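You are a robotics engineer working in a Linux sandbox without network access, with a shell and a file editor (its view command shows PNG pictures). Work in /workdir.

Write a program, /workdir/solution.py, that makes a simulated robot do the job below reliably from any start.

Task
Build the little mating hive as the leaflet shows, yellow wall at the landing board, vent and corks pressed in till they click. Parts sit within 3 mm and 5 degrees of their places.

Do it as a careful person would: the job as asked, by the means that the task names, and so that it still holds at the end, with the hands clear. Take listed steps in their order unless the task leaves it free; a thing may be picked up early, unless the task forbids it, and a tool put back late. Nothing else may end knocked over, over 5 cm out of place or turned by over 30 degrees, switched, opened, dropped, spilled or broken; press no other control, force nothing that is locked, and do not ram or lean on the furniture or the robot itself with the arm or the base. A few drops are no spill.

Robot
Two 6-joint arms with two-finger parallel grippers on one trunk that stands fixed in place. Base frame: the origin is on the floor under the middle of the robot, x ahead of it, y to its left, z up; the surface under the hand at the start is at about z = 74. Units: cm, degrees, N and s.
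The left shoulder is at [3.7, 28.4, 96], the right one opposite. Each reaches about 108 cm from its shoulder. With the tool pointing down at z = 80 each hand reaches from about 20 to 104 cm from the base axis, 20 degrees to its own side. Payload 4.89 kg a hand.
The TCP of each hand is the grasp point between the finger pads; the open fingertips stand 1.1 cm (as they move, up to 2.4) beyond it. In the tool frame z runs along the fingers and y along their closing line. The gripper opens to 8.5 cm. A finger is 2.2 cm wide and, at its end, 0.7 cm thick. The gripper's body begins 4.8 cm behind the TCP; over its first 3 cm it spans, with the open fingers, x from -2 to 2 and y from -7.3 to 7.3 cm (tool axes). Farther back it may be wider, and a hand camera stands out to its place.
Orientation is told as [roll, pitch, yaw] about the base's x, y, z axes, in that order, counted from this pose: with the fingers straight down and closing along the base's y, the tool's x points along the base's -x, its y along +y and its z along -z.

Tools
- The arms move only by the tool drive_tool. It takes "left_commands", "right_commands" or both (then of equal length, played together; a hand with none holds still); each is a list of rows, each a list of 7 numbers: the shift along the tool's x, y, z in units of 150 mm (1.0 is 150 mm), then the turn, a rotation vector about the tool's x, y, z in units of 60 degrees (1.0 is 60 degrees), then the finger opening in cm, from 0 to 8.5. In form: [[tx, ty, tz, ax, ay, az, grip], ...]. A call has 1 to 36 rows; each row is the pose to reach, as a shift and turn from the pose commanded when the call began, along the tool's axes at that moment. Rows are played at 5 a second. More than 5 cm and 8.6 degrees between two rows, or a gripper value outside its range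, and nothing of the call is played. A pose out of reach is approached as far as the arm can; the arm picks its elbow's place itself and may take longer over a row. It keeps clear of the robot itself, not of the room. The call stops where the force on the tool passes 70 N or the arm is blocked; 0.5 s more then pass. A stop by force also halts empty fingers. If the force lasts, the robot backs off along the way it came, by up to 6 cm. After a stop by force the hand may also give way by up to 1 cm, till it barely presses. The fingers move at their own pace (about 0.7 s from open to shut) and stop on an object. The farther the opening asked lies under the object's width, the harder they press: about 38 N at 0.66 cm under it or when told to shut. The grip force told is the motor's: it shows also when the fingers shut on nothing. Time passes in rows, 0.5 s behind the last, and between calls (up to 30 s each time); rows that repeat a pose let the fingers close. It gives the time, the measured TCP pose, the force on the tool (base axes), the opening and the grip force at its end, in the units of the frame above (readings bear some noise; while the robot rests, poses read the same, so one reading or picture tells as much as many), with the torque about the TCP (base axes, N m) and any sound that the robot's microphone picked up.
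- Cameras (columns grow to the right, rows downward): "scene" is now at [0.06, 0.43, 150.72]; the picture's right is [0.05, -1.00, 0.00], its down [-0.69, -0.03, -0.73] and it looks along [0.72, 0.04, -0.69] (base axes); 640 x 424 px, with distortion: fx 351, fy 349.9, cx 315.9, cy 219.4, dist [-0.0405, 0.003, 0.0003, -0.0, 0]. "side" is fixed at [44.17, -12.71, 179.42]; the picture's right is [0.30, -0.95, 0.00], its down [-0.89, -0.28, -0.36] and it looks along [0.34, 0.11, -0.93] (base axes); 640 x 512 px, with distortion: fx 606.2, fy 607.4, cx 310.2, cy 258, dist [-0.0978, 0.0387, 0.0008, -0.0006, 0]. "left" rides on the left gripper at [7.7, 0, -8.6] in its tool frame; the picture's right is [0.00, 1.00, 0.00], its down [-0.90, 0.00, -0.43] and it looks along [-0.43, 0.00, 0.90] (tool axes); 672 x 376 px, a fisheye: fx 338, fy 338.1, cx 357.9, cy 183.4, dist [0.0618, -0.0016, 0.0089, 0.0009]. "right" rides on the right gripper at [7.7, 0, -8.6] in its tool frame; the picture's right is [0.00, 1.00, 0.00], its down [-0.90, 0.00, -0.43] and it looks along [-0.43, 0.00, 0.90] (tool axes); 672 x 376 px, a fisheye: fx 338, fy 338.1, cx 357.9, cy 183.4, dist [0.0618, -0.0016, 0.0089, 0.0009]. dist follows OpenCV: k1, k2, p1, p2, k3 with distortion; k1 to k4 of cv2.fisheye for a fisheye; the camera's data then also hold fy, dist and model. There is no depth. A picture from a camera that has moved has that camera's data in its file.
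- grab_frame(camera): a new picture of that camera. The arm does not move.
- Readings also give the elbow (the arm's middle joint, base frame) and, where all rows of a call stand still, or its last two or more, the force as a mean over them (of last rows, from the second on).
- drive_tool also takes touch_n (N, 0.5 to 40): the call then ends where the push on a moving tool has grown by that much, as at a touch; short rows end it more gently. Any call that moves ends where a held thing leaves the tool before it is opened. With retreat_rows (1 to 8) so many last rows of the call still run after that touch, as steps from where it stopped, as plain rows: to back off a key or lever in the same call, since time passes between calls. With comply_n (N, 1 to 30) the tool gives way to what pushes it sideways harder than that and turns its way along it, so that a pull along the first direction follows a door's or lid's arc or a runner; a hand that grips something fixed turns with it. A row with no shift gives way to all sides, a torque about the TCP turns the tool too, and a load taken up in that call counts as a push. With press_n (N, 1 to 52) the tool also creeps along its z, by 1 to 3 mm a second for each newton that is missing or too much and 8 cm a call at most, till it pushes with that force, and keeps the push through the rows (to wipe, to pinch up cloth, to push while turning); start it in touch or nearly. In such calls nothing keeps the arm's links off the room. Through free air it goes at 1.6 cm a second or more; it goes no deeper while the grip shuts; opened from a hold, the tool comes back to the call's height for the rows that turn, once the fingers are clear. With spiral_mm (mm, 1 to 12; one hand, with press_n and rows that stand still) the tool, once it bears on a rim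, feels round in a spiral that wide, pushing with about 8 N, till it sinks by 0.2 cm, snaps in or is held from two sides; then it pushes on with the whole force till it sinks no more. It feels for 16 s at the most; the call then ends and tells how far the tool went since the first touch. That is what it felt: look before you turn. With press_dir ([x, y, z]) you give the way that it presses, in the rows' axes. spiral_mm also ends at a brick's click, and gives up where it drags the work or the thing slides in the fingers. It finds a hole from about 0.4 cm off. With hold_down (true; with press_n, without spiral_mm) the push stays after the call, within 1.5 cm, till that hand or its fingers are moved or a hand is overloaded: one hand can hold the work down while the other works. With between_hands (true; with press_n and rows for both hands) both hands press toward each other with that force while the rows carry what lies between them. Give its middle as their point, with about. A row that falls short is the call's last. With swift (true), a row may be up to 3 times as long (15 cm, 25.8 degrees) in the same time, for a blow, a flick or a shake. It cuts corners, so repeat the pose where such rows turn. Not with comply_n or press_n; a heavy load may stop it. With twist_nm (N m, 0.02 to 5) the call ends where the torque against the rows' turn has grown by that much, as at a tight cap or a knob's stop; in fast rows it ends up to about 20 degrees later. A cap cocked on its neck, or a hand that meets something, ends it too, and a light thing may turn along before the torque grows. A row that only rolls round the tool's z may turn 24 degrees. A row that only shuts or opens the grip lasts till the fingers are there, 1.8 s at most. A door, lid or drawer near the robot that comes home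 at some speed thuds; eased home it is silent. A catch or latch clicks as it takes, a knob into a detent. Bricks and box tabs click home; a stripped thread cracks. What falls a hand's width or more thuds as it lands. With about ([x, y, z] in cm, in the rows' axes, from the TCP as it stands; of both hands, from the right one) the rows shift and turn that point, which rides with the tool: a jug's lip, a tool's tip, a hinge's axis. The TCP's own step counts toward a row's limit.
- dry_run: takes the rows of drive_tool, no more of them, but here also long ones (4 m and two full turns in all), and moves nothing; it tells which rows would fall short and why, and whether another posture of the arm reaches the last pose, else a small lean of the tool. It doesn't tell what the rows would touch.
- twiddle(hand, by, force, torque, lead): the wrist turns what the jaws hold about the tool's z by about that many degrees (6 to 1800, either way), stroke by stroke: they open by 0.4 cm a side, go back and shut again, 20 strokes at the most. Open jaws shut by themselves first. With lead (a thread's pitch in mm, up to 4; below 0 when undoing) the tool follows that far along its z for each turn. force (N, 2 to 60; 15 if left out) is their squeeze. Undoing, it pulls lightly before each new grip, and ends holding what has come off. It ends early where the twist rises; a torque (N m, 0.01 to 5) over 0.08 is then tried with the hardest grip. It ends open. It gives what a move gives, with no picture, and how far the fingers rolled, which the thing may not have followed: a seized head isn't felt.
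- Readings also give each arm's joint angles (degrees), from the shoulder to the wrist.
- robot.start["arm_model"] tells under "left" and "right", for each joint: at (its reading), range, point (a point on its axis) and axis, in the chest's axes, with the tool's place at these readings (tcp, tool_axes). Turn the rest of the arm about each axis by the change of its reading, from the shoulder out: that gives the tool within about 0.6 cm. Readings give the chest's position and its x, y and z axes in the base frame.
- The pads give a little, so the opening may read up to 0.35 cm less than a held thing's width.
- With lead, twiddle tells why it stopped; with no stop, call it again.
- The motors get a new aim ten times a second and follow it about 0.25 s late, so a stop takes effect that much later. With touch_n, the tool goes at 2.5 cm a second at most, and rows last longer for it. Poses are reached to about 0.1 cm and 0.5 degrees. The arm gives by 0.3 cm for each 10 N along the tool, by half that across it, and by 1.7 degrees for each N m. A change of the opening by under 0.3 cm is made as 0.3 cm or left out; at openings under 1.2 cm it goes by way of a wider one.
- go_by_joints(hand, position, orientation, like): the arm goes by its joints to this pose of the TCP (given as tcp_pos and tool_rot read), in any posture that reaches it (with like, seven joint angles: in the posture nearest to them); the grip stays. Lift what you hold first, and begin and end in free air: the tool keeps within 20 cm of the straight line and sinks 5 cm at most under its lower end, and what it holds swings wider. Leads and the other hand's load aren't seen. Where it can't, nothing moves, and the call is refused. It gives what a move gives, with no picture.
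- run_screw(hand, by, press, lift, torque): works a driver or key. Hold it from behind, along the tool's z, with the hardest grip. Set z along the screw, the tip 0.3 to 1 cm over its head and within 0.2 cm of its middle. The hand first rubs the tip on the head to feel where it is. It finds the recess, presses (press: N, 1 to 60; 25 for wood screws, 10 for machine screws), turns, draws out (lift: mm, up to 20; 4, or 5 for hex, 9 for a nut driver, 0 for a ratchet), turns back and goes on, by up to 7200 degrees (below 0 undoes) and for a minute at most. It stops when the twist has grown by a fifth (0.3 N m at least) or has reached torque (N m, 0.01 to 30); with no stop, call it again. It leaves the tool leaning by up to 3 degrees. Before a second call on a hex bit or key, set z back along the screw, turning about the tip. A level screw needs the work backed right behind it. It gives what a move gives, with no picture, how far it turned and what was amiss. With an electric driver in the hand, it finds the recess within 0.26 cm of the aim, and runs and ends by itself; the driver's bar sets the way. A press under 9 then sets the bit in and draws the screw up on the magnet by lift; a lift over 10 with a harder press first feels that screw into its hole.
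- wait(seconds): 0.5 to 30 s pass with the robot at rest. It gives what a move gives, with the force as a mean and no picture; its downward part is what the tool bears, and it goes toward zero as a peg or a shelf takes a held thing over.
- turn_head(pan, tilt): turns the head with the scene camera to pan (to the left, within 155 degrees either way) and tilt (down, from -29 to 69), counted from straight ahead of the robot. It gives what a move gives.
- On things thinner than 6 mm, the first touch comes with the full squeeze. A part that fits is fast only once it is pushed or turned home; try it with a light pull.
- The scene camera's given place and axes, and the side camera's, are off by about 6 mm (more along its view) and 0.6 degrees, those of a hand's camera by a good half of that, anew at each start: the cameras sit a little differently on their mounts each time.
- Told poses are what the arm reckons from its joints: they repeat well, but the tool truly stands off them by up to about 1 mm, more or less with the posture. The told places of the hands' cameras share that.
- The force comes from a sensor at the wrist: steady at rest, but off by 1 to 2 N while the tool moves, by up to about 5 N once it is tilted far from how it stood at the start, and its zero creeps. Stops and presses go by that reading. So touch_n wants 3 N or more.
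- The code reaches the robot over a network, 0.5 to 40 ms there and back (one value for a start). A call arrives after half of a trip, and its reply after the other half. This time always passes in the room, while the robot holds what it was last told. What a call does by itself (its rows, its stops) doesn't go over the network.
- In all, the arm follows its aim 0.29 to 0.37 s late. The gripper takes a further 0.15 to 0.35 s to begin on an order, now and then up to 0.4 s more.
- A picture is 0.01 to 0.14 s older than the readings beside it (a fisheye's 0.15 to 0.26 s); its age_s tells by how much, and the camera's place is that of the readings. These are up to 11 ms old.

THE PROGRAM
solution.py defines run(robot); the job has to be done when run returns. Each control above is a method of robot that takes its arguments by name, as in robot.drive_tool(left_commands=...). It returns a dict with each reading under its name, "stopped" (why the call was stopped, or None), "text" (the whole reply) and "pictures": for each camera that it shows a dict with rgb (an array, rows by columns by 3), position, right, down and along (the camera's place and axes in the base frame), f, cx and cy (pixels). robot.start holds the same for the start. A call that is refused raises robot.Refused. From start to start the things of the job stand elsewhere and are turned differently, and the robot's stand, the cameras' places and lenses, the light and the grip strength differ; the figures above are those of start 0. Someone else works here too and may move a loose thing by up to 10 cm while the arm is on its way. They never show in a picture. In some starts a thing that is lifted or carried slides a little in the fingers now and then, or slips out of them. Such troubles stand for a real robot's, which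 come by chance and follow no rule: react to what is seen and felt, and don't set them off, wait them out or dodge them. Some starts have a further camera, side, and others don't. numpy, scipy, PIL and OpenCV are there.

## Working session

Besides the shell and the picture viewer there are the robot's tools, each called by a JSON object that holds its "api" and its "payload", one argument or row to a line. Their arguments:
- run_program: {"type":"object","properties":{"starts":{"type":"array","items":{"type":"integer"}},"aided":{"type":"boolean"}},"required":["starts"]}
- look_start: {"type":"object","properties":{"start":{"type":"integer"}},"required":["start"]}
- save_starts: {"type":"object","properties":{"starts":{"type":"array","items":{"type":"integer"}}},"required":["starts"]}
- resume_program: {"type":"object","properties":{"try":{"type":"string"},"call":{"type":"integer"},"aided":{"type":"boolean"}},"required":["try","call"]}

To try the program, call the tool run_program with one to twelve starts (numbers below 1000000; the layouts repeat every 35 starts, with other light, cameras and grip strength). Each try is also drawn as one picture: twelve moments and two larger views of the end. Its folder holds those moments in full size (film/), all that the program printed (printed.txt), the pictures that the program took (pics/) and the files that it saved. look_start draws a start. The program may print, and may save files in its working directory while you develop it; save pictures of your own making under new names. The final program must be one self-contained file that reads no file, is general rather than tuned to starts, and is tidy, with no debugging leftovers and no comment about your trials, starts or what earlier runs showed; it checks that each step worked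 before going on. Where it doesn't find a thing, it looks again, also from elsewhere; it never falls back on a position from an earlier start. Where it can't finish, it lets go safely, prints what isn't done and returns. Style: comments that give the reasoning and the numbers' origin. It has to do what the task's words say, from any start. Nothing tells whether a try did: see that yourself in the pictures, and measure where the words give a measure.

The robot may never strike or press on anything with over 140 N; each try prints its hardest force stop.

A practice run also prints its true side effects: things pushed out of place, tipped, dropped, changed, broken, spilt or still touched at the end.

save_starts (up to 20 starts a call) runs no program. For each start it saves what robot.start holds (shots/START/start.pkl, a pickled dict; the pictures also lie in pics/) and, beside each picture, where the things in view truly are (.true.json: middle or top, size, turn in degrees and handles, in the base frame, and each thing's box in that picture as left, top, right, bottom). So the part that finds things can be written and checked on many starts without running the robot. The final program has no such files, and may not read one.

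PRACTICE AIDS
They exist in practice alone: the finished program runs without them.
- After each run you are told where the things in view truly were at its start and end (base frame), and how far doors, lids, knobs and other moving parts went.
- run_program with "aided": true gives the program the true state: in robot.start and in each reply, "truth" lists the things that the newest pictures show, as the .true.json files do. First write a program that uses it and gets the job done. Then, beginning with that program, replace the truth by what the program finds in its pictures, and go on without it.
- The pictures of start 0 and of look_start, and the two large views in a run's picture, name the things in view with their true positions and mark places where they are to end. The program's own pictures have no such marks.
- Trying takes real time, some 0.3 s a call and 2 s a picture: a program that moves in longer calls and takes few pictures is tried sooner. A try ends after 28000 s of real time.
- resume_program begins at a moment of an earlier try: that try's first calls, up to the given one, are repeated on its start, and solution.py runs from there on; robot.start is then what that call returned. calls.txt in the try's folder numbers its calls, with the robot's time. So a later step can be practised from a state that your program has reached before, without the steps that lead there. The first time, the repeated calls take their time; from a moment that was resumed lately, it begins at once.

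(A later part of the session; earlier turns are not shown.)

```bash
cd /workdir && cat src/60_bench.py src/75_righting.py
```

```text
# ---------------------------------------------------------------- what stands on the table

# The leaflet's parts, those first that are hardest to mistake for another.
BILL = ['roof', 'floor', 'crown board', 'feeder', 'yellow wall', 'excluder', *['frame'] * 4, 'white wall',
        'end wall', 'end wall', 'gate', 'vent', 'cork', 'cork']
AREA = (45, -70), (112, 85)                 # the part of the room that the hands can work in
SURE = 0.5                                  # a false guess hardly ever finds this share of its edges


def rest_pose(name):
    return frame(z=TABLE - (RACKS[name][0][0][2] if name in RACKS else 0))


def squared(shape, pose):
    """A pose turned about the shape's middle until the axis that is nearest to the vertical stands vertical."""
    up = pose[:3, abs(pose[2, :3]).argmax()]
    middle, axis = frame(*carry(pose, shape.middle)), np.cross(up * np.sign(up[2]), [0, 0, 1])
    return middle @ screw([0, 0, 0, *unit(axis) * np.degrees(np.arcsin(norm(axis)))]) @ inverse(middle) @ pose


def ranked(guesses):
    return sorted(guesses, key=Part.merit, reverse=True)


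def distinct(guesses, distance):
    """Those guesses that lie apart from all before them."""
    return [there for index, there in enumerate(guesses)
            if all(norm(there.middle() - other.middle()) > distance for other in guesses[:index])]


class Bench:
    """The parts, their racks and whatever else is in the way."""

    def __init__(self):
        self.parts, self.racks = [], []
        self.foreign = joined([])
        self.margins = np.full((1, 1), np.inf)      # how far each cell of the area lies inside the table's edge
        self.front = AREA[0][0]                     # x of the table's edge toward the robot

    def named(self, *names):
        """The parts of some kinds, without the fallen ones."""
        return [part for part in self.parts if part.name in names and not part.fallen()]

    def nearest(self, name, pose, but=()):
        return min((part for part in self.named(name) if part not in but),
                   key=lambda part: norm(part.pose[:3, 3] - pose[:3, 3]), default=None)

    def standing(self, but=(), core=False):
        """The solids of the racks and of the parts that no hand holds."""
        return joined([solids(part.pose, part.shape.opaque if core else part.shape.boxes)
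                       for part in self.parts if not part.arm and part not in but] + self.racks)

    def obstacles(self, but=()):
        top = solids(np.eye(4), [box(self.front - 0.3, 150, -150, 150, TABLE - 10, TABLE)])
        return joined([self.standing(but), self.foreign, top])

    def covers(self, view, but=()):
        return joined([view.hands] + [solids(part.seen_from(view), part.shape.opaque)
                                      for part in self.parts if part.arm and part not in but])

    def scenery(self, view, part):
        """What may hide a part in a view."""
        if part.name == 'pads':
            return joined([])
        return joined([self.covers(view, [part]), self.standing([part], core=True)])

    def chart(self, views, area=AREA, but=()):
        return Chart(views, *area, lambda view: joined([self.covers(view), self.standing(but, core=True)]))

    def find(self, name, shape, chart, rest, but=()):
        """The best place for such a part that no known part takes, or None if nothing looks like it."""
        taken = self.standing(but, core=True)

        def scenery(view, part):
            rack = solids(part.pose, RACKS[name] if rest[2, 2] > 0.9 and rest[2, 3] > TABLE else [])
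            return joined([self.covers(view), taken, rack])

        vacant = (found for found in chart.candidates(shape, PAINT.get(name, 'pale'), rest)
                  if self.room(found[1][:2, 3]) > 1 and clearance(solids(found[1], shape.opaque), taken) > -0.3)
        merits = {}
        for score, pose in itertools.islice(vacant, 16):
            part = Part(name, pose, shape)
            fit(chart.views, {part: STANDING}, scenery)
            LOG.append('%d/%d/%d'%(100*score,100*part.support,part.hits))
            # Half of a long wall's upper edges are those of its notches, which show little contrast.
            if score * part.support > (0.1 if name in ('yellow wall', 'white wall') else 0.22):
                merits[part] = score * part.merit()
        best = max(merits, key=merits.get, default=None)
        if best:
            locate(chart.views, best, STANDING, scenery)
            best.pose = slid(rest, best.pose)
        return best if best and best.support > 0.4 else None

    def follow(self, views, part, spread=None, tries=4000):
        """Fits a part that rests near where it was last seen: it may have slid and turned on its support."""
        before, spins = part.pose, part.shape.round and abs(part.pose[2, 2]) > 0.999
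        if spread is None:
            spread = doubt(0.6, 0.6, 0.06, 0.1, 0.1, 0.1 if spins else 3, about=inverse(before) @ frame(*part.middle()))
        locate(views, part, spread, self.scenery, tries)
        part.pose = slid(before, part.pose)

    def reconsider(self, views, part, start, spread, gain, tries=4000):
        """Searches widely for a part that has just been fitted.  True if that finds it better.

        A wide search finds some edges anywhere, so it is believed only if it finds more of them by some gain.
        """
        guess = Part(part.name, start, part.shape, part.arm)
        locate(views, guess, spread, lambda view, _: self.scenery(view, part), tries)
        TRACE('slid', self, guess.support, between(start, guess.pose), _truth(part.name, guess.seen_from(views[0])))
        better = guess.support > max(gain * part.support, 0.3)
        if better:
            part.pose, part.support = guess.pose, guess.support
        return better

    def fallen_guesses(self, name, shape, views, area, hints):
        """Guesses at a part that may lie any way up: first those that lie square on something, then those that lean."""
        others, fixed = self.obstacles(), self.obstacles([part for part in self.parts if part.support < SURE])
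        spread = doubt(*[0.5] * 3, *[30 / shape.radius] * 3, about=frame(*shape.middle))

        def guess(pose):
            there = Part(name, pose, shape)
            for _ in range(2):
                fit(views, {there: spread}, self.scenery, reaches=(6, 3, 1.5))
            return there

        def possible(pose, slack):
            # It has to rest on something.  It may overlap a part that shows badly, as it may have pushed that aside.
            body = solids(pose, shape.opaque)
            return (max(clearance(body, others), -clearance(body, fixed)) < slack < clearance(body, self.foreign)
                    and self.room(carry(pose, shape.middle)) > 0)

        def polished(guesses, count):
            # A fit may have caught on the wrong ones of some parallel edges, or lie far off along its right ones.
            slides = [doubt(*0.2 + axis * shape.radius / 2.5, *[10 / shape.radius] * 3, about=frame(*shape.middle)) for axis in np.eye(3)]
            for there, wider in itertools.product(guesses[:count], [1.4 * spread, *slides, 1.4 * spread]):
                locate(views, there, wider, self.scenery, 2500)
            return guesses

        poses = (pose for pose in Space(self, views, *area, PAINT.get(name, 'pale')).candidates(shape) if possible(pose, 1.2))
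        rough = polished(distinct(ranked(map(guess, [*hints, *itertools.islice(poses, 8)])), 1.0), 2)
        leaning = polished(ranked(guess(there.pose @ turn) for there in rough[:3] for turn in shape.look_alikes()), 4)
        leaning, square = [there for there in ranked(leaning) if possible(there.pose, 0.7)][:12], []
        for there in leaning:
            pose = squared(shape, there.pose)
            if np.radians(norm(between(pose, there.pose)[3:])) * shape.radius < 0.8:
                lying = shape.on_table(pose)
                square.append(Part(name, lying if pose[2, 3] - lying[2, 3] < 0.4 else pose, shape))
                self.follow(views, square[-1], tries=0)
        return square, leaning

    def unexplained(self, view):
        """A view without the edges of the known parts, from which a search could piece together almost anything."""
        rest = copy.copy(view)
        rest.usable = view.usable.copy()
        for part in self.parts:
            edges, _ = visible_edges(view, part, self.scenery(view, part))
            ends = view.project(carry(part.seen_from(view), edges[:, :1] + edges[:, 1:2] * [[-0.2], [0.2]]))
            cv2.polylines(rest.usable, ends.round().astype(np.int32), False, 0, 3)
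        return rest

    def align(self, views, guess):
        """Shifts some views of a guess alike, till they agree.  The tool stands up to 1 mm off its told pose."""
        spread = doubt(0.3, 0.3, 0.3, 5, 5, 5, about=frame(*guess.shape.middle))
        fit(views, {copy.copy(guess): spread}, self.scenery, views)
        mounts = [view.mount for view in views]
        for view in views:
            view.mount = np.mean(mounts, 0) * [1, 1, 0, 1, 1, 1]

    def guesses(self, part, views, area, places):
        """Where a lost part may be, the likeliest first: at one of some places, upright within an area, or fallen there."""
        views = [self.unexplained(view) for view in views]
        chart, standing = self.chart(views, area), [Part(part.name, place, part.shape) for place in places]
        for there, place in zip(standing, places):
            fit(views, {there: doubt(0.2, 0.1, 0.03, 0.3, 0.3, 0.5)}, self.scenery, reaches=(4, 2.5, 1.5))
            there.pose = slid(place, there.pose)
        for rest in [frame(z=TABLE)] + [rest_pose(part.name)] * (part.name in RACKS):
            standing += filter(None, [self.find(part.name, part.shape, chart, rest)])
        hints = [there.pose for there in standing if there.support > 0.25]
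        square, leaning = self.fallen_guesses(part.name, part.shape, views, area, hints)
        # The more a pose is free to move, the more edges it finds anywhere.  A board hardly ever lands on its head.
        for group, credit in ((standing, 1.15), (square, 1.12), (leaning, 1.0)):
            for there in group:
                there.credit = credit * (0.8 if there.name in RACKS and there.pose[2, 2] < -0.9 else 1)
        return ranked(standing + square + leaning)

    def missing(self):
        return [name for index, name in enumerate(BILL) if BILL[:index].count(name) >= len(self.named(name))]

    def adjust(self, views, fingers):
        """Fits all parts and the cameras' mounts together."""
        doubts = {**{part: STANDING for part in self.parts}, **{part: EXACT for part in fingers}}
        fit(views, doubts, self.scenery, [part.arm for part in fingers], reaches=(5, 3, 2, 1.5, 1.5))
        for part in self.parts:
            part.pose = part.home = slid(rest_pose(part.name), part.pose)
        self.racks = [solids(part.pose, RACKS[part.name]) for part in self.parts if part.name in RACKS]

    def take_stock(self, views, fingers):
        """Finds the parts that are still missing.

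        Large parts come first: they tell the mounts' turn and what is hidden, which sharpens the chart for the rest.
        """
        for wanted in (BILL[:4], BILL[:13], BILL):
            chart = self.chart(views)
            for name in filter(wanted.__contains__, self.missing()):
                LOG.append('\n'+name)
                part = self.find(name, SHAPES[name], chart, rest_pose(name))
                if part:
                    self.parts.append(part)
                    if name in RACKS:
                        self.racks.append(solids(part.pose, RACKS[name]))
            self.adjust(views, fingers)
            self.map_table(self.chart(views))

    def map_table(self, chart):
        """Maps the table, and what stands on it that is no known part."""
        votes, sights = 0, 0
        for view, image, weight in chart.projections(TABLE):
            votes, sights = votes + weight * likeness(image, 'table', view.arm.cast), sights + weight
        seen, share = sights > 0.02, votes / (sights + 1e-6)
        # The table is the convex outline of the largest patch that the views agree on and of the parts.
        agreed = cv2.morphologyEx(np.uint8(seen & (share > 0.6)), cv2.MORPH_OPEN, np.ones((5, 5)))
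        patch = max(cv2.findContours(agreed, cv2.RETR_EXTERNAL, cv2.CHAIN_APPROX_SIMPLE)[0], key=cv2.contourArea)[:, 0]
        outline = np.vstack([patch, *[(part.pose[:2, 3] - AREA[0]) / CELL for part in self.parts]])
        table = cv2.fillConvexPoly(np.zeros_like(agreed), cv2.convexHull(outline.astype(np.int32)), 1)
        self.margins = cv2.distanceTransform(table, cv2.DIST_L2, 5) * CELL
        self.front = AREA[0][0] + CELL * np.median(table[table.any(1)].argmax(1))
        strange = cv2.morphologyEx(np.uint8(seen & (share < 0.15) & (self.margins > 1.5)), cv2.MORPH_OPEN, np.ones((5, 5)))
        # Each foreign thing counts as twice as tall as it is wide, up to the leaflets' 28 cm, in strips 3 cm wide.
        count, labels, stats, _ = cv2.connectedComponentsWithStats(strange)
        blocks = []
        for label, row in itertools.product(range(1, count), range(0, len(labels), 10)):
            cells = chart.cells[row:row + 10][labels[row:row + 10] == label]
            height = min(28, 2 * CELL * np.sqrt(stats[label, cv2.CC_STAT_AREA]))
            if len(cells):
                blocks.append([[*cells.min(0), TABLE], [*cells.max(0), TABLE + height]])
        self.foreign = solids(np.eye(4), blocks)

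    def room(self, points):
        """How far points lie inside the table's edge."""
        cell = np.clip((np.asarray(points)[..., :2] - AREA[0]) / CELL, 0, np.array(self.margins.shape[::-1]) - 1).astype(int)
        return self.margins[cell[..., 1], cell[..., 0]]


# ---------------------------------------------------------------- planning for a fallen part

# The leans at which a part may be let go.  At small ones it falls onto its foot; from its side it is taken again.
LEANS = {'vent': (0, 20, 35, 50, 65, 75, 90, 135, 180), 'cork': (0, 20, 35, 75, 90, 180), 'feeder': (0, 20, 90, 180)}
FLAT = 200                                  # stands for the lean of a board that is laid down flat, or let go to fall flat
WEIGHT = 0.007                              # of a cubic cm: a long wall weighs 1.4 N


class Pinch(Grip):
    """A grip anywhere on a part.  The hand comes to it and leaves it along its fingers."""

    def backed(self, pose, distance):
        return pose @ frame(z=-distance)


def rests(part):
    """The attitudes in which a part may be let go on the table, the most upright first, each with its lean."""
    middle = frame(*part.shape.middle)
    attitudes = [(abs(lean), frame(pitch=lean)) for size in LEANS.get(part.name, (0,)) for lean in {size, -size}]
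    if part.name not in (*LEANS, *BROAD):
        attitudes += [(FLAT + tilt, frame(roll=tilt) @ frame(yaw=spin, roll=face))
                      for tilt in (0, 30, 50) for spin in range(0, 360, 90 if tilt else 360) for face in (90, -90)]
    return [(lean, raised(part.shape.on_table(middle @ attitude @ inverse(middle)), -TABLE)) for lean, attitude in attitudes]


def face_pairs(shape):
    """Where a shape has two faces that the fingers can span: frames with y along the closing line, and half sizes."""
    for one, other, order in itertools.product(shape.boxes, shape.boxes, ([0, 1, 2], [2, 0, 1], [1, 2, 0])):
        low, high = np.maximum(one[0], other[0]), np.minimum(one[1], other[1])
        low[order[1]], high[order[1]] = one[0, order[1]], other[1, order[1]]
        face, half = frame(*(low + high) / 2), (high - low)[order] / 2
        face[:3, :3] = np.eye(3)[:, order]
        if half.min() > 0.1 and half[1] < 3.7 and (not shape.round or order[1] == 1):
            yield face, half * [not shape.round, 1, 1]          # a disc meets the pads along a line


def bites(tips, half):
    """By how much pads with their ends at some poses would have to be off to miss a face."""
    across, along = tips[:, ::2, 0][:, :2], tips[:, ::2, 2][:, :2]
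    middle, half = tips[:, ::2, 3][:, :2] - 1.85 * along, half[::2]
    return np.min([*(half + 1.1 * abs(across) + 1.85 * abs(along) - abs(middle)).T,
                   1.1 + abs(across) @ half - abs(dot(middle, across)), 1.85 + abs(along) @ half - abs(dot(middle, along))], 0)


def lowest(poses, boxes):
    """The height of the lowest corner of some boxes, for each of their poses."""
    boxes, up = np.array(boxes), poses[:, 2, :3]
    return (up @ boxes.mean(1).T - abs(up) @ (boxes[:, 1] - boxes[:, 0]).T / 2).min(1) + poses[:, 2, 3]


def pinches(part, most, count=2500):
    """Random pinches of a fallen part that allow to set it down at so much lean at most, as costs, sides, turns, poses and widths."""
    random, shape, found = np.random.default_rng(0), part.shape, []
    weight = WEIGHT * np.prod(np.diff(shape.boxes, axis=1), -1).sum()
    useful = [(lean, rest) for lean, rest in rests(part) if lean <= most]
    # An end wall is a plain board, the same either way up.
    variants = [np.eye(4), frame(z=shape.high[2], roll=180)] if part.name == 'end wall' else turns(part.name)[:6 if shape.round else 1]
    for (face, half), turn in itertools.product(face_pairs(shape), variants):
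        tips = screws(random.integers(0, 72, (count, 1)) * 5.0 * np.eye(6)[4]) @ screws(random.integers(0, 2, (count, 1)) * 180.0 * np.eye(6)[5])
        tips[:, :3, 3] = random.uniform(-1, 1, (count, 3)) * (half + 1.2) * [1, 0, 1]
        width, lying = 2 * half[1], part.pose @ turn @ face @ tips
        # Fingers that would end in the table are drawn back to just over it.
        sunk = TABLE + 0.1 - lowest(lying, [slab(1.1, half[1] + 0.65, -1, 0)])
        tips[:, :3, 3] -= tips[:, :3, 2] * np.where(lying[:, 2, 2] < -0.3, np.maximum(sunk, 0) / np.maximum(-lying[:, 2, 2], 0.3), 0)[:, None]
        bite = np.clip(bites(tips, half), 1e-3, 1.5)
        # The weight turns a part between the pads the more easily, the farther off its middle they are.
        lever = norm((tips[:, :3, 3] - bite[:, None] * tips[:, :3, 2] - carry(inverse(face), shape.middle))[:, ::2])
        poses = face @ tips @ frame(z=-fingertip(width))
        setting = np.min([np.where(lowest(rest @ poses, hand_boxes(width + 0.8)) > 0.1, lean / 15 + 1 + (rest @ poses)[:, 2, 2], np.inf)
                          for lean, rest in useful], 0)
        lying = part.pose @ turn @ poses
        costs = np.where((bite > 0.22) & (lying[:, 2, 2] < 0.1), (0.7 + weight * lever / 3) / bite + setting + 1 + lying[:, 2, 2], np.inf)
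        costs += 3 * (1 - (part.pose @ turn)[2, 2])
        for side in SIDES:
            found += [(cost, side, turn, pose, width) for cost, pose in zip(costs + strain(side, lying, 8), poses) if cost < np.inf]
    return sorted(found, key=lambda pinch: pinch[0])


def stands(bench, part, places, side, grip):
    """Poses at some free places in which a hand can set down a part that it holds by a grip, the best first."""
    others, obstacles = joined([bench.standing([part]), bench.foreign]), bench.obstacles([part])
    for lean, rest in rests(part):
        if lowest((rest @ grip.pose)[None], hand_boxes(grip.release)) > 0.03:
            poses = (places[:, None] @ turns(part.name) @ rest).reshape(-1, 4, 4)
            costs = np.linspace(0, 3, len(poses)) + strain(side, poses @ grip.pose, 7)
            costs += (lean >= FLAT) * abs(poses[:, 0, 3] - bench.front - 12) / 8         # near the edge, to be slid there
            for pose in poses[np.argsort(costs)[:np.isfinite(costs).sum()]][:1500:3]:
                hands = (arm_solids(side, grip.backed(pose @ grip.pose, back), grip.release) for back in (0, 5))
                roomy = lean < 100 or (clearance(solids(pose, part.shape.boxes), others, 6) > 5
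                                       and bench.room(carry(pose, part.shape.edges[:, 0])).min() > 4)
                if roomy and all(clearance(hand, others) > 1 and clearance(hand, obstacles) > 0 for hand in hands):
                    yield pose


def righting(bench, part, anyhow=False):
    """The best plan to take a fallen part so that it can be set down more upright, or anyhow; or None."""
    obstacles, own, failures = bench.obstacles([part]), solids(np.eye(4), part.shape.boxes), 0
    places = spare_places(bench, part)
    for cost, side, turn, pose, width in pinches(part, np.inf if anyhow else max(0, lean_of(part.pose) - 30)):
        if any(clearance(solids(pose @ frame(z=-back), hand_boxes(width + 0.3)), own) < room for back, room in ((0, 0.12), (5, 0.5))):
            continue
        lying = part.pose @ turn @ pose
        for spare in (2.0, 0.8):
            grip = Pinch(pose, width, min(8.5, width + spare), width + 0.8, cost)
            if all(clearance(solids(grip.backed(pose, back), hand_boxes(gap)), own) > 0.12
                   and clearance(arm_solids(side, grip.backed(lying, back), gap), obstacles) > 0.06
                   for gap, back in ((width + 0.3, 0), *((grip.opening, back) for back in (0, 1.5, 3, 5)))):
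                place = next(stands(bench, part, places, side, grip), None)
                if (place is not None and route(side, PARKED[side], grip.backed(lying, 5), grip.opening, joined([]), bench.obstacles())
                        and route(side, raised(lying, 3), raised(place, 3) @ pose, width, solids(inverse(pose), part.shape.boxes), obstacles)):
                    return Plan(side, grip, turn, 0, cost)
                failures += 1
                break
        if failures == 25:
            break
    return None


def dragging(bench, part):
    """How to slide a flat part under the fingertips until it stands over the table's edge and can be pinched there.

    Gives the arm's side, its opening and its poses, or None.  At first the part may still lie on other things.
    """
    if part.shape.round:
        return None
    start, others, step = part.middle(), joined([bench.standing([part]), bench.foreign]), 0.7
    flat = part.shape.on_table(squared(part.shape, part.pose))
    outline = carry(flat, part.shape.edges[:, 0]) - start
    gap = min(5.0, np.sort(part.shape.high - part.shape.low)[1] - 3.2)
    top = start[2] + np.ptp(outline[:, 2]) / 2 + fingertip(gap)
    # The part ends 3 cm over the edge, but its middle stays 2 cm inside.
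    edge, touching = bench.front + max(2.0, -outline[:, 0].min() - 3), min(0.4, clearance(part.solids(), others) - 0.15)
    trial = copy.copy(bench)
    trial.parts = [other for other in bench.parts if other is not part]

    def shift(cell):
        return np.array([max(step * cell[0], edge - start[0]), step * cell[1], 0])

    def room(pose, cell):
        return clearance(solids(shifted(pose, shift(cell)), part.shape.boxes), others, 0.5)

    ways, queue, tried = {(0, 0): [(0, 0)]}, [((0, 0), False)], []
    for cell, landed in queue:              # breadth first
        if landed and start[0] + step * cell[0] <= edge and all(abs(cell[1] - other) > 4 for other in tried):
            tried.append(cell[1])
            if righting(trial, Part(part.name, shifted(flat, shift(cell)))):
                for yaw, side in itertools.product((0, 45, -45, 90, -90, 135, -135), SIDES):
                    poses = np.array([shifted(tool(*start[:2], top, yaw), shift(each)) for each in ways[cell]])
                    if strain(side, poses, 5).max() < 1 and all(clearance(arm_solids(side, pose, gap), others) > 0.5 for pose in poses[::3]):
                        return side, gap, list(poses)
        for near in ((cell[0] + x, cell[1] + y) for x, y in ((-1, 0), (0, 1), (0, -1), (1, 0), (-1, 1), (-1, -1), (1, 1), (1, -1))):
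            if (near not in ways and len(ways[cell]) < 90 and start[0] + step * near[0] > edge - step
                    and bench.room(start + shift(near) + [4, 0, 0]) > 5.5):
                free = room(flat, near) > 0.4
                if free or not landed and room(part.pose, near) > touching:
                    ways[near] = ways[cell] + [near]
                    queue.append((near, free))
    return None
```

```bash
cd /workdir && cat src/70_planning.py
```

```text
# ---------------------------------------------------------------- planning

SIDES = ('left', 'right')
PARKED = {'left': tool(38, 54, 108), 'right': tool(38, -54, 108)}

# How each part is held: its width there, the opening on the way in and on letting go, the lowest
# height that the pads may reach, and the places (x, y) and tool yaws to choose from.  The depths
# follow from the room beside the part in its rack and in the hive.
ACROSS, ALONG, ANY = (0, 180), (90, -90), range(0, 360, 30)
HOLDS = {
    'floor': (2.25, 4.4, 4.4, 11.35, [(x, y) for x in (-10.475, 10.475) for y in (-5.675, 5.675)], ALONG),
    'vent': (1.6, 3.8, 3.0, 1.0, [(0, 0)], ANY),
    'end wall': (1.0, 3.0, 2.6, 6.4, [(0, 0), (-2, 0), (2, 0)], ACROSS),
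    'yellow wall': (1.0, 3.0, 2.6, 6.4, [(0, 0), (-3.5, 0), (3.5, 0)], ACROSS),
    'white wall': (1.0, 3.0, 2.6, 6.4, [(0, 0), (-3.5, 0), (3.5, 0)], ACROSS),
    'gate': (5.4, 7.0, 6.2, 3.7, [(0, 0)], ALONG),
    'feeder': (1.0, 2.4, 1.8, 8.2, [(0, 0)], ACROSS),
    'excluder': (0.6, 2.8, 1.3, 8.35, [(0, 0), (-2, 0), (2, 0)], ACROSS),
    'frame': (1.7, 2.6, 2.1, 7.4, [(0, 0), (-2, 0), (2, 0)], ACROSS),
    'crown board': (1.6, 3.8, 3.0, 0.85, [(0, 0), (0, -2.5), (0, 2.5)], ALONG),
    'cork': (3.0, 5.2, 4.2, 0.72, [(0, 0)], ANY),
    'roof': (1.7, 3.9, 3.2, 3.95, [(0, 0), (-2, 0), (2, 0)], ACROSS),
}
# Where the fingers have no room at the very end, a part that is guided by then is let go a little early.
DROPS = {'frame': (0, 0.25, 0.5), 'excluder': (0, 0.25, 0.5), 'gate': (2.7,)}


class Grip:
    """A way to hold a part: the tool's pose in the part's frame, and the openings that go with it."""

    def __init__(self, pose, width, opening, release, cost):
        self.pose, self.width, self.opening, self.release, self.cost = pose, width, opening, release, cost

    def backed(self, pose, distance):
        """Where the hand is, so far before it takes hold or after it has let go."""
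        return raised(pose, distance)


@functools.cache
def grips(name, fine):
    """All ways to hold a part.  A tilt about the closing line lengthens the reach, but upright is best."""
    width, opening, release, lowest, places, yaws = HOLDS[name]
    tilts = (17,) if name == 'gate' else range(-45, 46, 3 if fine else 15)
    # The posts stand over a wall's ends by 0.5 cm; the hand keeps another 0.6 off them for feeling its way in.
    half = SHAPES[name].high[0]
    posts = mirrored(half - 1.1, half + 1.5, -1.2, 1.2, 0, POST_TOP - DECK, ys=(1,)) if name.endswith('wall') else []
    # A round part meets the pads only along one upright line, so a tilted hand goes ahead till their lower corner
    # is near that line.  At the end of the reach it has to do without.
    shortfalls = (0, 1) if fine and yaws is ANY else (0,)
    found = []
    for (x, y), yaw, tilt, short in itertools.product(places, range(0, 360, 5) if fine and yaws is ANY else yaws, tilts, shortfalls):
        tips = tool(x, y, lowest + 1.1 * abs(np.sin(np.radians(tilt))), yaw, tilt)
        if name == 'gate':
            # No finger fits between gate and wall: the pads take its edges, flush with its inner face.
            tips = tips @ frame(x=1.1 - 0.13)
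        elif SHAPES[name].round and not short:
            tips = shifted(tips, tips[:3, 2] * [1, 1, 0])
        pose = tips @ frame(z=-fingertip(width))
        if (clearance(solids(pose, hand_boxes(opening)[2:]), solids(np.eye(4), SHAPES[name].boxes)) > 0.02
                and clearance(solids(pose, hand_boxes(width)), solids(np.eye(4), posts)) > 0):
            off_middle = 0 if name == 'floor' else np.hypot(x, y)
            found.append(Grip(pose, width, opening, release, (tilt / 20) ** 2 + 0.3 * off_middle + 1.5 * short))
    return found


def turns(name):
    """The turns about the vertical that leave a part the same."""
    yaws = ANY if SHAPES[name].round else (0,) if name in ('floor', 'yellow wall', 'white wall') else ACROSS
    return np.array([frame(yaw=yaw) for yaw in yaws])


def strain(side, poses, height):
    """A cost for reaching poses and the ones so much higher: 0 when easy, infinite when out of reach."""
    spare = np.minimum(spare_reach(side, poses), spare_reach(side, raised(poses, height)))
    return np.where(spare > 0, np.maximum(0, 1 - spare / 5), np.inf)


def lift_for(part):
    """How far a part has to rise straight up to be out of its rack."""
    return max(3.0, RACKS[part.name][-1][1][2] + 1.3) if part.name in RACKS else 3.0


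def hover_for(name, seat):
    """How far over its seat a part is lined up."""
    return ENTRIES[name][0] + 1.6 - seat[2, 3]


def hand_room(side, pose, gap, obstacles, height):
    """The least room round a hand that comes straight down to a pose from so much higher."""
    return min(clearance(arm_solids(side, raised(pose, step), gap), obstacles) for step in np.linspace(0, height, 4))


class Plan:
    """Which arm takes a part how, and where the part ends."""

    def __init__(self, side, grip, turn, drop, cost):
        self.side, self.grip, self.turn, self.drop, self.cost = side, grip, turn, drop, cost


def takings(part, obstacles):
    """The arms and grips with which a part can be taken where it stands, with their costs.

    At the end of the reach or in a tight corner, only a grip between the usual ones may fit.  If none does,
    one that lacks a millimetre is tried: that is within the measures' error, and the hand comes in by touch.
    """
    options = []
    for fine, least in ((False, 0.08), (True, 0.08), (False, -0.1)):
        choice = grips(part.name, fine)
        poses = part.pose @ np.array([grip.pose for grip in choice])
        for side in SIDES:
            for grip, pose, cost in zip(choice, poses, strain(side, poses, max(lift_for(part), 5.0))):
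                room = hand_room(side, pose, grip.opening, obstacles, 6.0) if cost < np.inf else least
                if room > least:
                    options.append((grip.cost + cost + max(0, 0.5 - room), side, grip))
        if options:
            break
    return options


def plans(part, target, hover, obstacles):
    """Ways to bring a part to a target, the best first."""
    variants, options = turns(part.name), []
    for cost, side, grip in takings(part, obstacles):
        ends = target @ variants @ grip.pose
        swing = 1 - ends[:, :3, 1] @ (part.pose @ grip.pose)[:3, 1]
        costs = cost + strain(side, ends, hover + 1) + 0.1 * swing + abs(posture(side, ends)[1]) / 600
        options += [(total, side, grip, turn) for total, turn in zip(costs, variants) if total < np.inf]
    options.sort(key=lambda option: option[0])
    for batch in range(0, len(options), 60):
        found = []
        for cost, side, grip, turn in options[batch:batch + 60]:
            for drop in DROPS.get(part.name, (0,)):
                room = min(hand_room(side, raised(target @ turn @ grip.pose, drop), gap, obstacles, hover)
                           for gap in (grip.width, grip.release))
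                if room > 0.06:
                    found.append(Plan(side, grip, turn, drop, cost + max(0, 0.5 - room)))
                    break
        yield from sorted(found, key=lambda plan: plan.cost)


def route(side, start, goal, gap, load, obstacles, sag=0.0, margin=1.3):
    """Rows from one pose to another that keep the hand and its load (solids in the tool frame) clear, or None.

    The way leads straight up, across and straight down; the longer ones rise higher and pull in
    toward the shoulder, where the arm has more room to turn.  On the way across, the load also
    stays clear if it hangs lower by the sag.
    """
    def room(pose, sunk=0.0):
        bodies = [arm_solids(side, pose, gap), moved(pose, load), moved(raised(pose, -sunk), load)]
        return clearance(joined(bodies), obstacles, margin + 0.1)

    def corners(pose, height, pull):
        rises = [rise for rise in np.linspace(0, height - pose[2, 3], 12) if spare_reach(side, raised(pose, rise), passing=True) > least]
        inward = unit(SHOULDER[:2] * [1, 1 if side == 'left' else -1] - pose[:2, 3])
        return [pose, raised(pose, max(rises, default=0)), shifted(pose, [*(pull * inward), height - pose[2, 3]])]

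    @functools.cache
    def passable(first, second, need, sunk):
        first, second = np.reshape([first, second], (2, 4, 4))
        poses = np.array([first, *line(side, first, second, 2.0)])
        return spare_reach(side, poses, passing=True).min() > least - 0.2 and all(room(pose, sunk) > need for pose in poses[1:])

    needs = [min(margin, room(start) - 0.1), margin, margin, margin, min(margin, room(goal) - 0.1)]
    pulls, least = (0, 7, 16, 28), min(0, spare_reach(side, start, passing=True) - 0.05)
    for rise, one, other in sorted(itertools.product((0, 2, 4, 7, 10, 14, 19), pulls, pulls),
                                   key=lambda way: 2 * way[0] + way[1] + way[2]):
        height = max(start[2, 3], goal[2, 3]) + rise
        points = corners(start, height, one) + corners(goal, height, other)[::-1]
        legs = [(index, *leg) for index, leg in enumerate(zip(points, points[1:])) if norm(between(*leg)) > 1e-3]
        # The last legs are checked backward, as the room that a leg begins with counts for the leg before.
        if all(passable(*(tuple(pose.ravel()) for pose in leg[::-1 if index > 2 else 1]), needs[index], sag * (2 - abs(index - 2)) / 2)
               for index, *leg in legs):
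            return [pose for _, first, second in legs for pose in line(side, first, second, 4.0) + [second]]
    return route(side, start, goal, gap, load, obstacles, sag - 1.5) if sag > 1 else None


def skim(side, start, goal, gap, load, obstacles):
    """Rows that carry a load toward a goal just over the table, for as far as that way is free.

    It rises by up to 3 cm over low things and ends 8 cm short of the goal.
    """
    way, rows = goal[:2, 3] - start[:2, 3], [start]
    for distance in np.arange(1.5, norm(way) - 8, 1.5):
        ahead = (shifted(start, [*distance * unit(way), rise]) for rise in (0, 1.5, 3) if start[2, 3] + rise > rows[-1][2, 3] - 0.1)
        pose = next((pose for pose in ahead if strain(side, pose, 10) < 1
                     and clearance(joined([arm_solids(side, pose, gap), moved(pose, load)]), obstacles) > 2), None)
        if pose is None:
            break
        rows += [raised(rows[-1], pose[2, 3] - rows[-1][2, 3])] * int(pose[2, 3] > rows[-1][2, 3] + 0.1) + [pose]
    return rows[1:]


def best_plan(part, target, hover, obstacles):
    """The best way to bring a part to a target for which there is also a free route, or None."""
    for plan in itertools.islice(plans(part, target, hover, obstacles), 12):
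        start = raised(part.pose @ plan.grip.pose, lift_for(part))
        goal = raised(target @ plan.turn @ plan.grip.pose, hover)
        if route(plan.side, start, goal, plan.grip.width, solids(inverse(plan.grip.pose), part.shape.boxes), obstacles):
            return plan
    return None


def target_for(name, seat, hive):
    """Where a part is brought to.  The gate keeps a little off the wall, which it would scrape on its way down."""
    return hive.pose @ frame(y=-0.7 if name == 'gate' else 0) @ seat


def footprint(rows):
    """Points 1 cm apart over the outlines of some solids, seen from above."""
    outlines = []
    for row in rows:
        ticks = [np.linspace(-half, half, int(2 * half) + 2) for half in row[3:6]]
        outlines.append(row[:3] + np.stack(np.meshgrid(*ticks), -1).reshape(-1, 3) @ row[6:].reshape(3, 3))
    return np.unique(np.vstack([np.zeros((0, 3)), *outlines])[:, :2].round(1), axis=0)


def distances(poses, shape, rows):
    """For each of many standing poses of a shape, how far it keeps from some solids, seen from above."""
    if not len(rows):
        return np.full(len(poses), np.inf)
    own = footprint(solids(np.eye(4), shape.boxes))
    points = own @ poses[:, :2, :2].transpose(0, 2, 1) + poses[:, None, :2, 3]
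    return KDTree(footprint(rows)).query(points, distance_upper_bound=20)[0].min(1)


MOVABLE = ('vent', 'cork', 'feeder')        # small things that may be set aside and stand safely anywhere
BROAD = ('floor', 'crown board', 'roof')    # the hand takes these well inside their outline
ELBOW_ROOM = 4.0                            # so far a small thing must stand from others for the hand to take it


def workable(bench, site, in_way, steps):
    """Goes through the steps in thought, with the floor at a site: can every part be brought to it?"""
    if not all(takings(part, bench.obstacles([part])) for part in in_way):
        return False
    trial, hive = copy.copy(bench), Part('floor', site, bench.named('floor')[0].shape)
    trial.parts = [part for part in bench.parts if part.name != 'floor' and part not in in_way] + [hive]
    for name, seat in steps:
        part = trial.nearest(name, site @ seat)
        if part:
            obstacles = trial.obstacles([part, *trial.named(*MOVABLE)])
            if not (takings(part, obstacles) if name in MOVABLE else
                    best_plan(part, target_for(name, seat, hive), hover_for(name, seat), obstacles)):
                return False
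            trial.parts.remove(part)
        hive.shape = hive.shape.plus(SHAPES[name], seat)
    return True


def building_sites(bench, steps):
    """Places for the floor from which every part can be reached, best first, each with the parts in its way.

    The racks lie within the right arm's reach and the covers within the left one's, and the floor
    mostly stands too far out for both; so it is moved to where the two arms' reaches overlap.
    """
    floor = bench.named('floor')[0]
    sites = np.array([floor.pose] + [frame(x, y, TABLE, yaw) for yaw in (-90, -80, -100, 0, 90, 180)
                                     for x in np.arange(55, 90, 0.5) for y in np.arange(-40, 40, 1.5)])
    plate = np.array([[x, y, 0, 1] for x in (-11.6, 11.6) for y in (-6.8, 6.8)])
    edge = bench.room((sites @ plate.T).transpose(0, 2, 1)).min(1)
    sites, edge = sites[edge > 0], edge[edge > 0]           # the floor's feet stand well inside its plate
    loose = bench.named(*MOVABLE)
    apart = distances(sites, floor.shape, joined([bench.standing([floor, *loose]), bench.foreign]))
    # The hand is 15 cm wide where it takes the gate by its edges.
    usable = (apart > 1.0) & (distances(sites, floor.shape, joined([part.solids() for part in bench.named('gate')])) > 5.5)
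    sites, cost = sites[usable], (np.maximum(0, 2.5 - edge) + np.maximum(0, 2.5 - apart))[usable] / 2
    in_way = np.array([distances(sites, floor.shape, part.solids()) < ELBOW_ROOM for part in loose]).reshape(len(loose), len(sites))
    cost += 1.5 * in_way.sum(0)

    def easiest(options, targets, hover):
        return np.min([np.full(len(sites), np.inf)] + [(cost + strain(side, ends @ grip.pose, hover + 1))
                                                       for cost, side, grip in options for ends in targets], 0)

    shift = norm(sites[:, :2, 3] - floor.pose[:2, 3]) + abs(wrap(heading(sites) - heading(floor.pose))) / 5
    cost += np.where(shift > 0, 1 + shift / 40 + easiest(takings(floor, bench.obstacles([floor])), [sites], 10), 0)
    built = floor.shape
    options = {part: takings(part, bench.obstacles([part, floor, *loose])) for part in bench.parts if part is not floor}
    for name, seat in steps:
        hive, hover = solids(np.eye(4), built.boxes), hover_for(name, seat)

        @functools.cache
        def fitting(grip):
            return [seat @ turn for turn in turns(name)[::3 if SHAPES[name].round else 1]
                    if clearance(solids(raised(seat @ turn @ grip.pose, max(DROPS.get(name, (0,)))), hand_boxes(grip.release)), hive) > 0.06]

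        for part in bench.named(name):
            best = np.min([np.full(len(sites), np.inf)] + [easiest([option], [sites @ end for end in fitting(option[2])], hover)
                                                           for option in options[part]], 0)
            # A small thing can be passed from one arm to the other by way of the table.
            cost += (np.minimum(best, 3) if name in MOVABLE else best) / len(bench.named(name))
        built = built.plus(SHAPES[name], seat)
    for _ in range(40):
        if not np.isfinite(cost).any():
            return
        site, blocking = sites[cost.argmin()], [part for part, blocks in zip(loose, in_way[:, cost.argmin()]) if blocks]
        if workable(bench, site, blocking, steps):
            yield site, blocking
        cost[norm(sites[:, :2, 3] - site[:2, 3]) + abs(wrap(heading(sites) - heading(site))) / 5 < 2.2] = np.inf


def spare_places(bench, part, keep_clear=joined([]), sides=SIDES):
    """Free places on the table to set a part down, best first: near, roomy and in reach of the given arms."""
    places = np.array([frame(x, y, TABLE, yaw) for yaw in ((0,) if part.shape.round else (0, 90, 180, -90))
                       for x in np.arange(55, 92, 1.5) for y in np.arange(-60, 70, 1.5)])
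    corners = np.array([[x, y, 0, 1] for x, y in itertools.product(*zip(part.shape.low[:2], part.shape.high[:2]))])
    edge = bench.room((places @ corners.T).transpose(0, 2, 1)).min(1)
    apart = distances(places, part.shape, joined([bench.standing([part]), bench.foreign, keep_clear]))
    cost = norm(places[:, :2, 3] - part.home[:2, 3]) / 30 + np.maximum(0, 7 - apart) + np.maximum(0, 7 - edge) / 2
    cost[(apart < (0.8 if part.name in BROAD else ELBOW_ROOM - 1)) | (edge < 2)] = np.inf
    strains = np.array([strain(side, places @ tool(0, 0, part.shape.high[2] + 2), 6) for side in sides])
    cost += strains.min(0) + 2 * np.minimum(strains.max(0), 1.5)
    return places[np.argsort(cost)[:np.isfinite(cost).sum()]]
```

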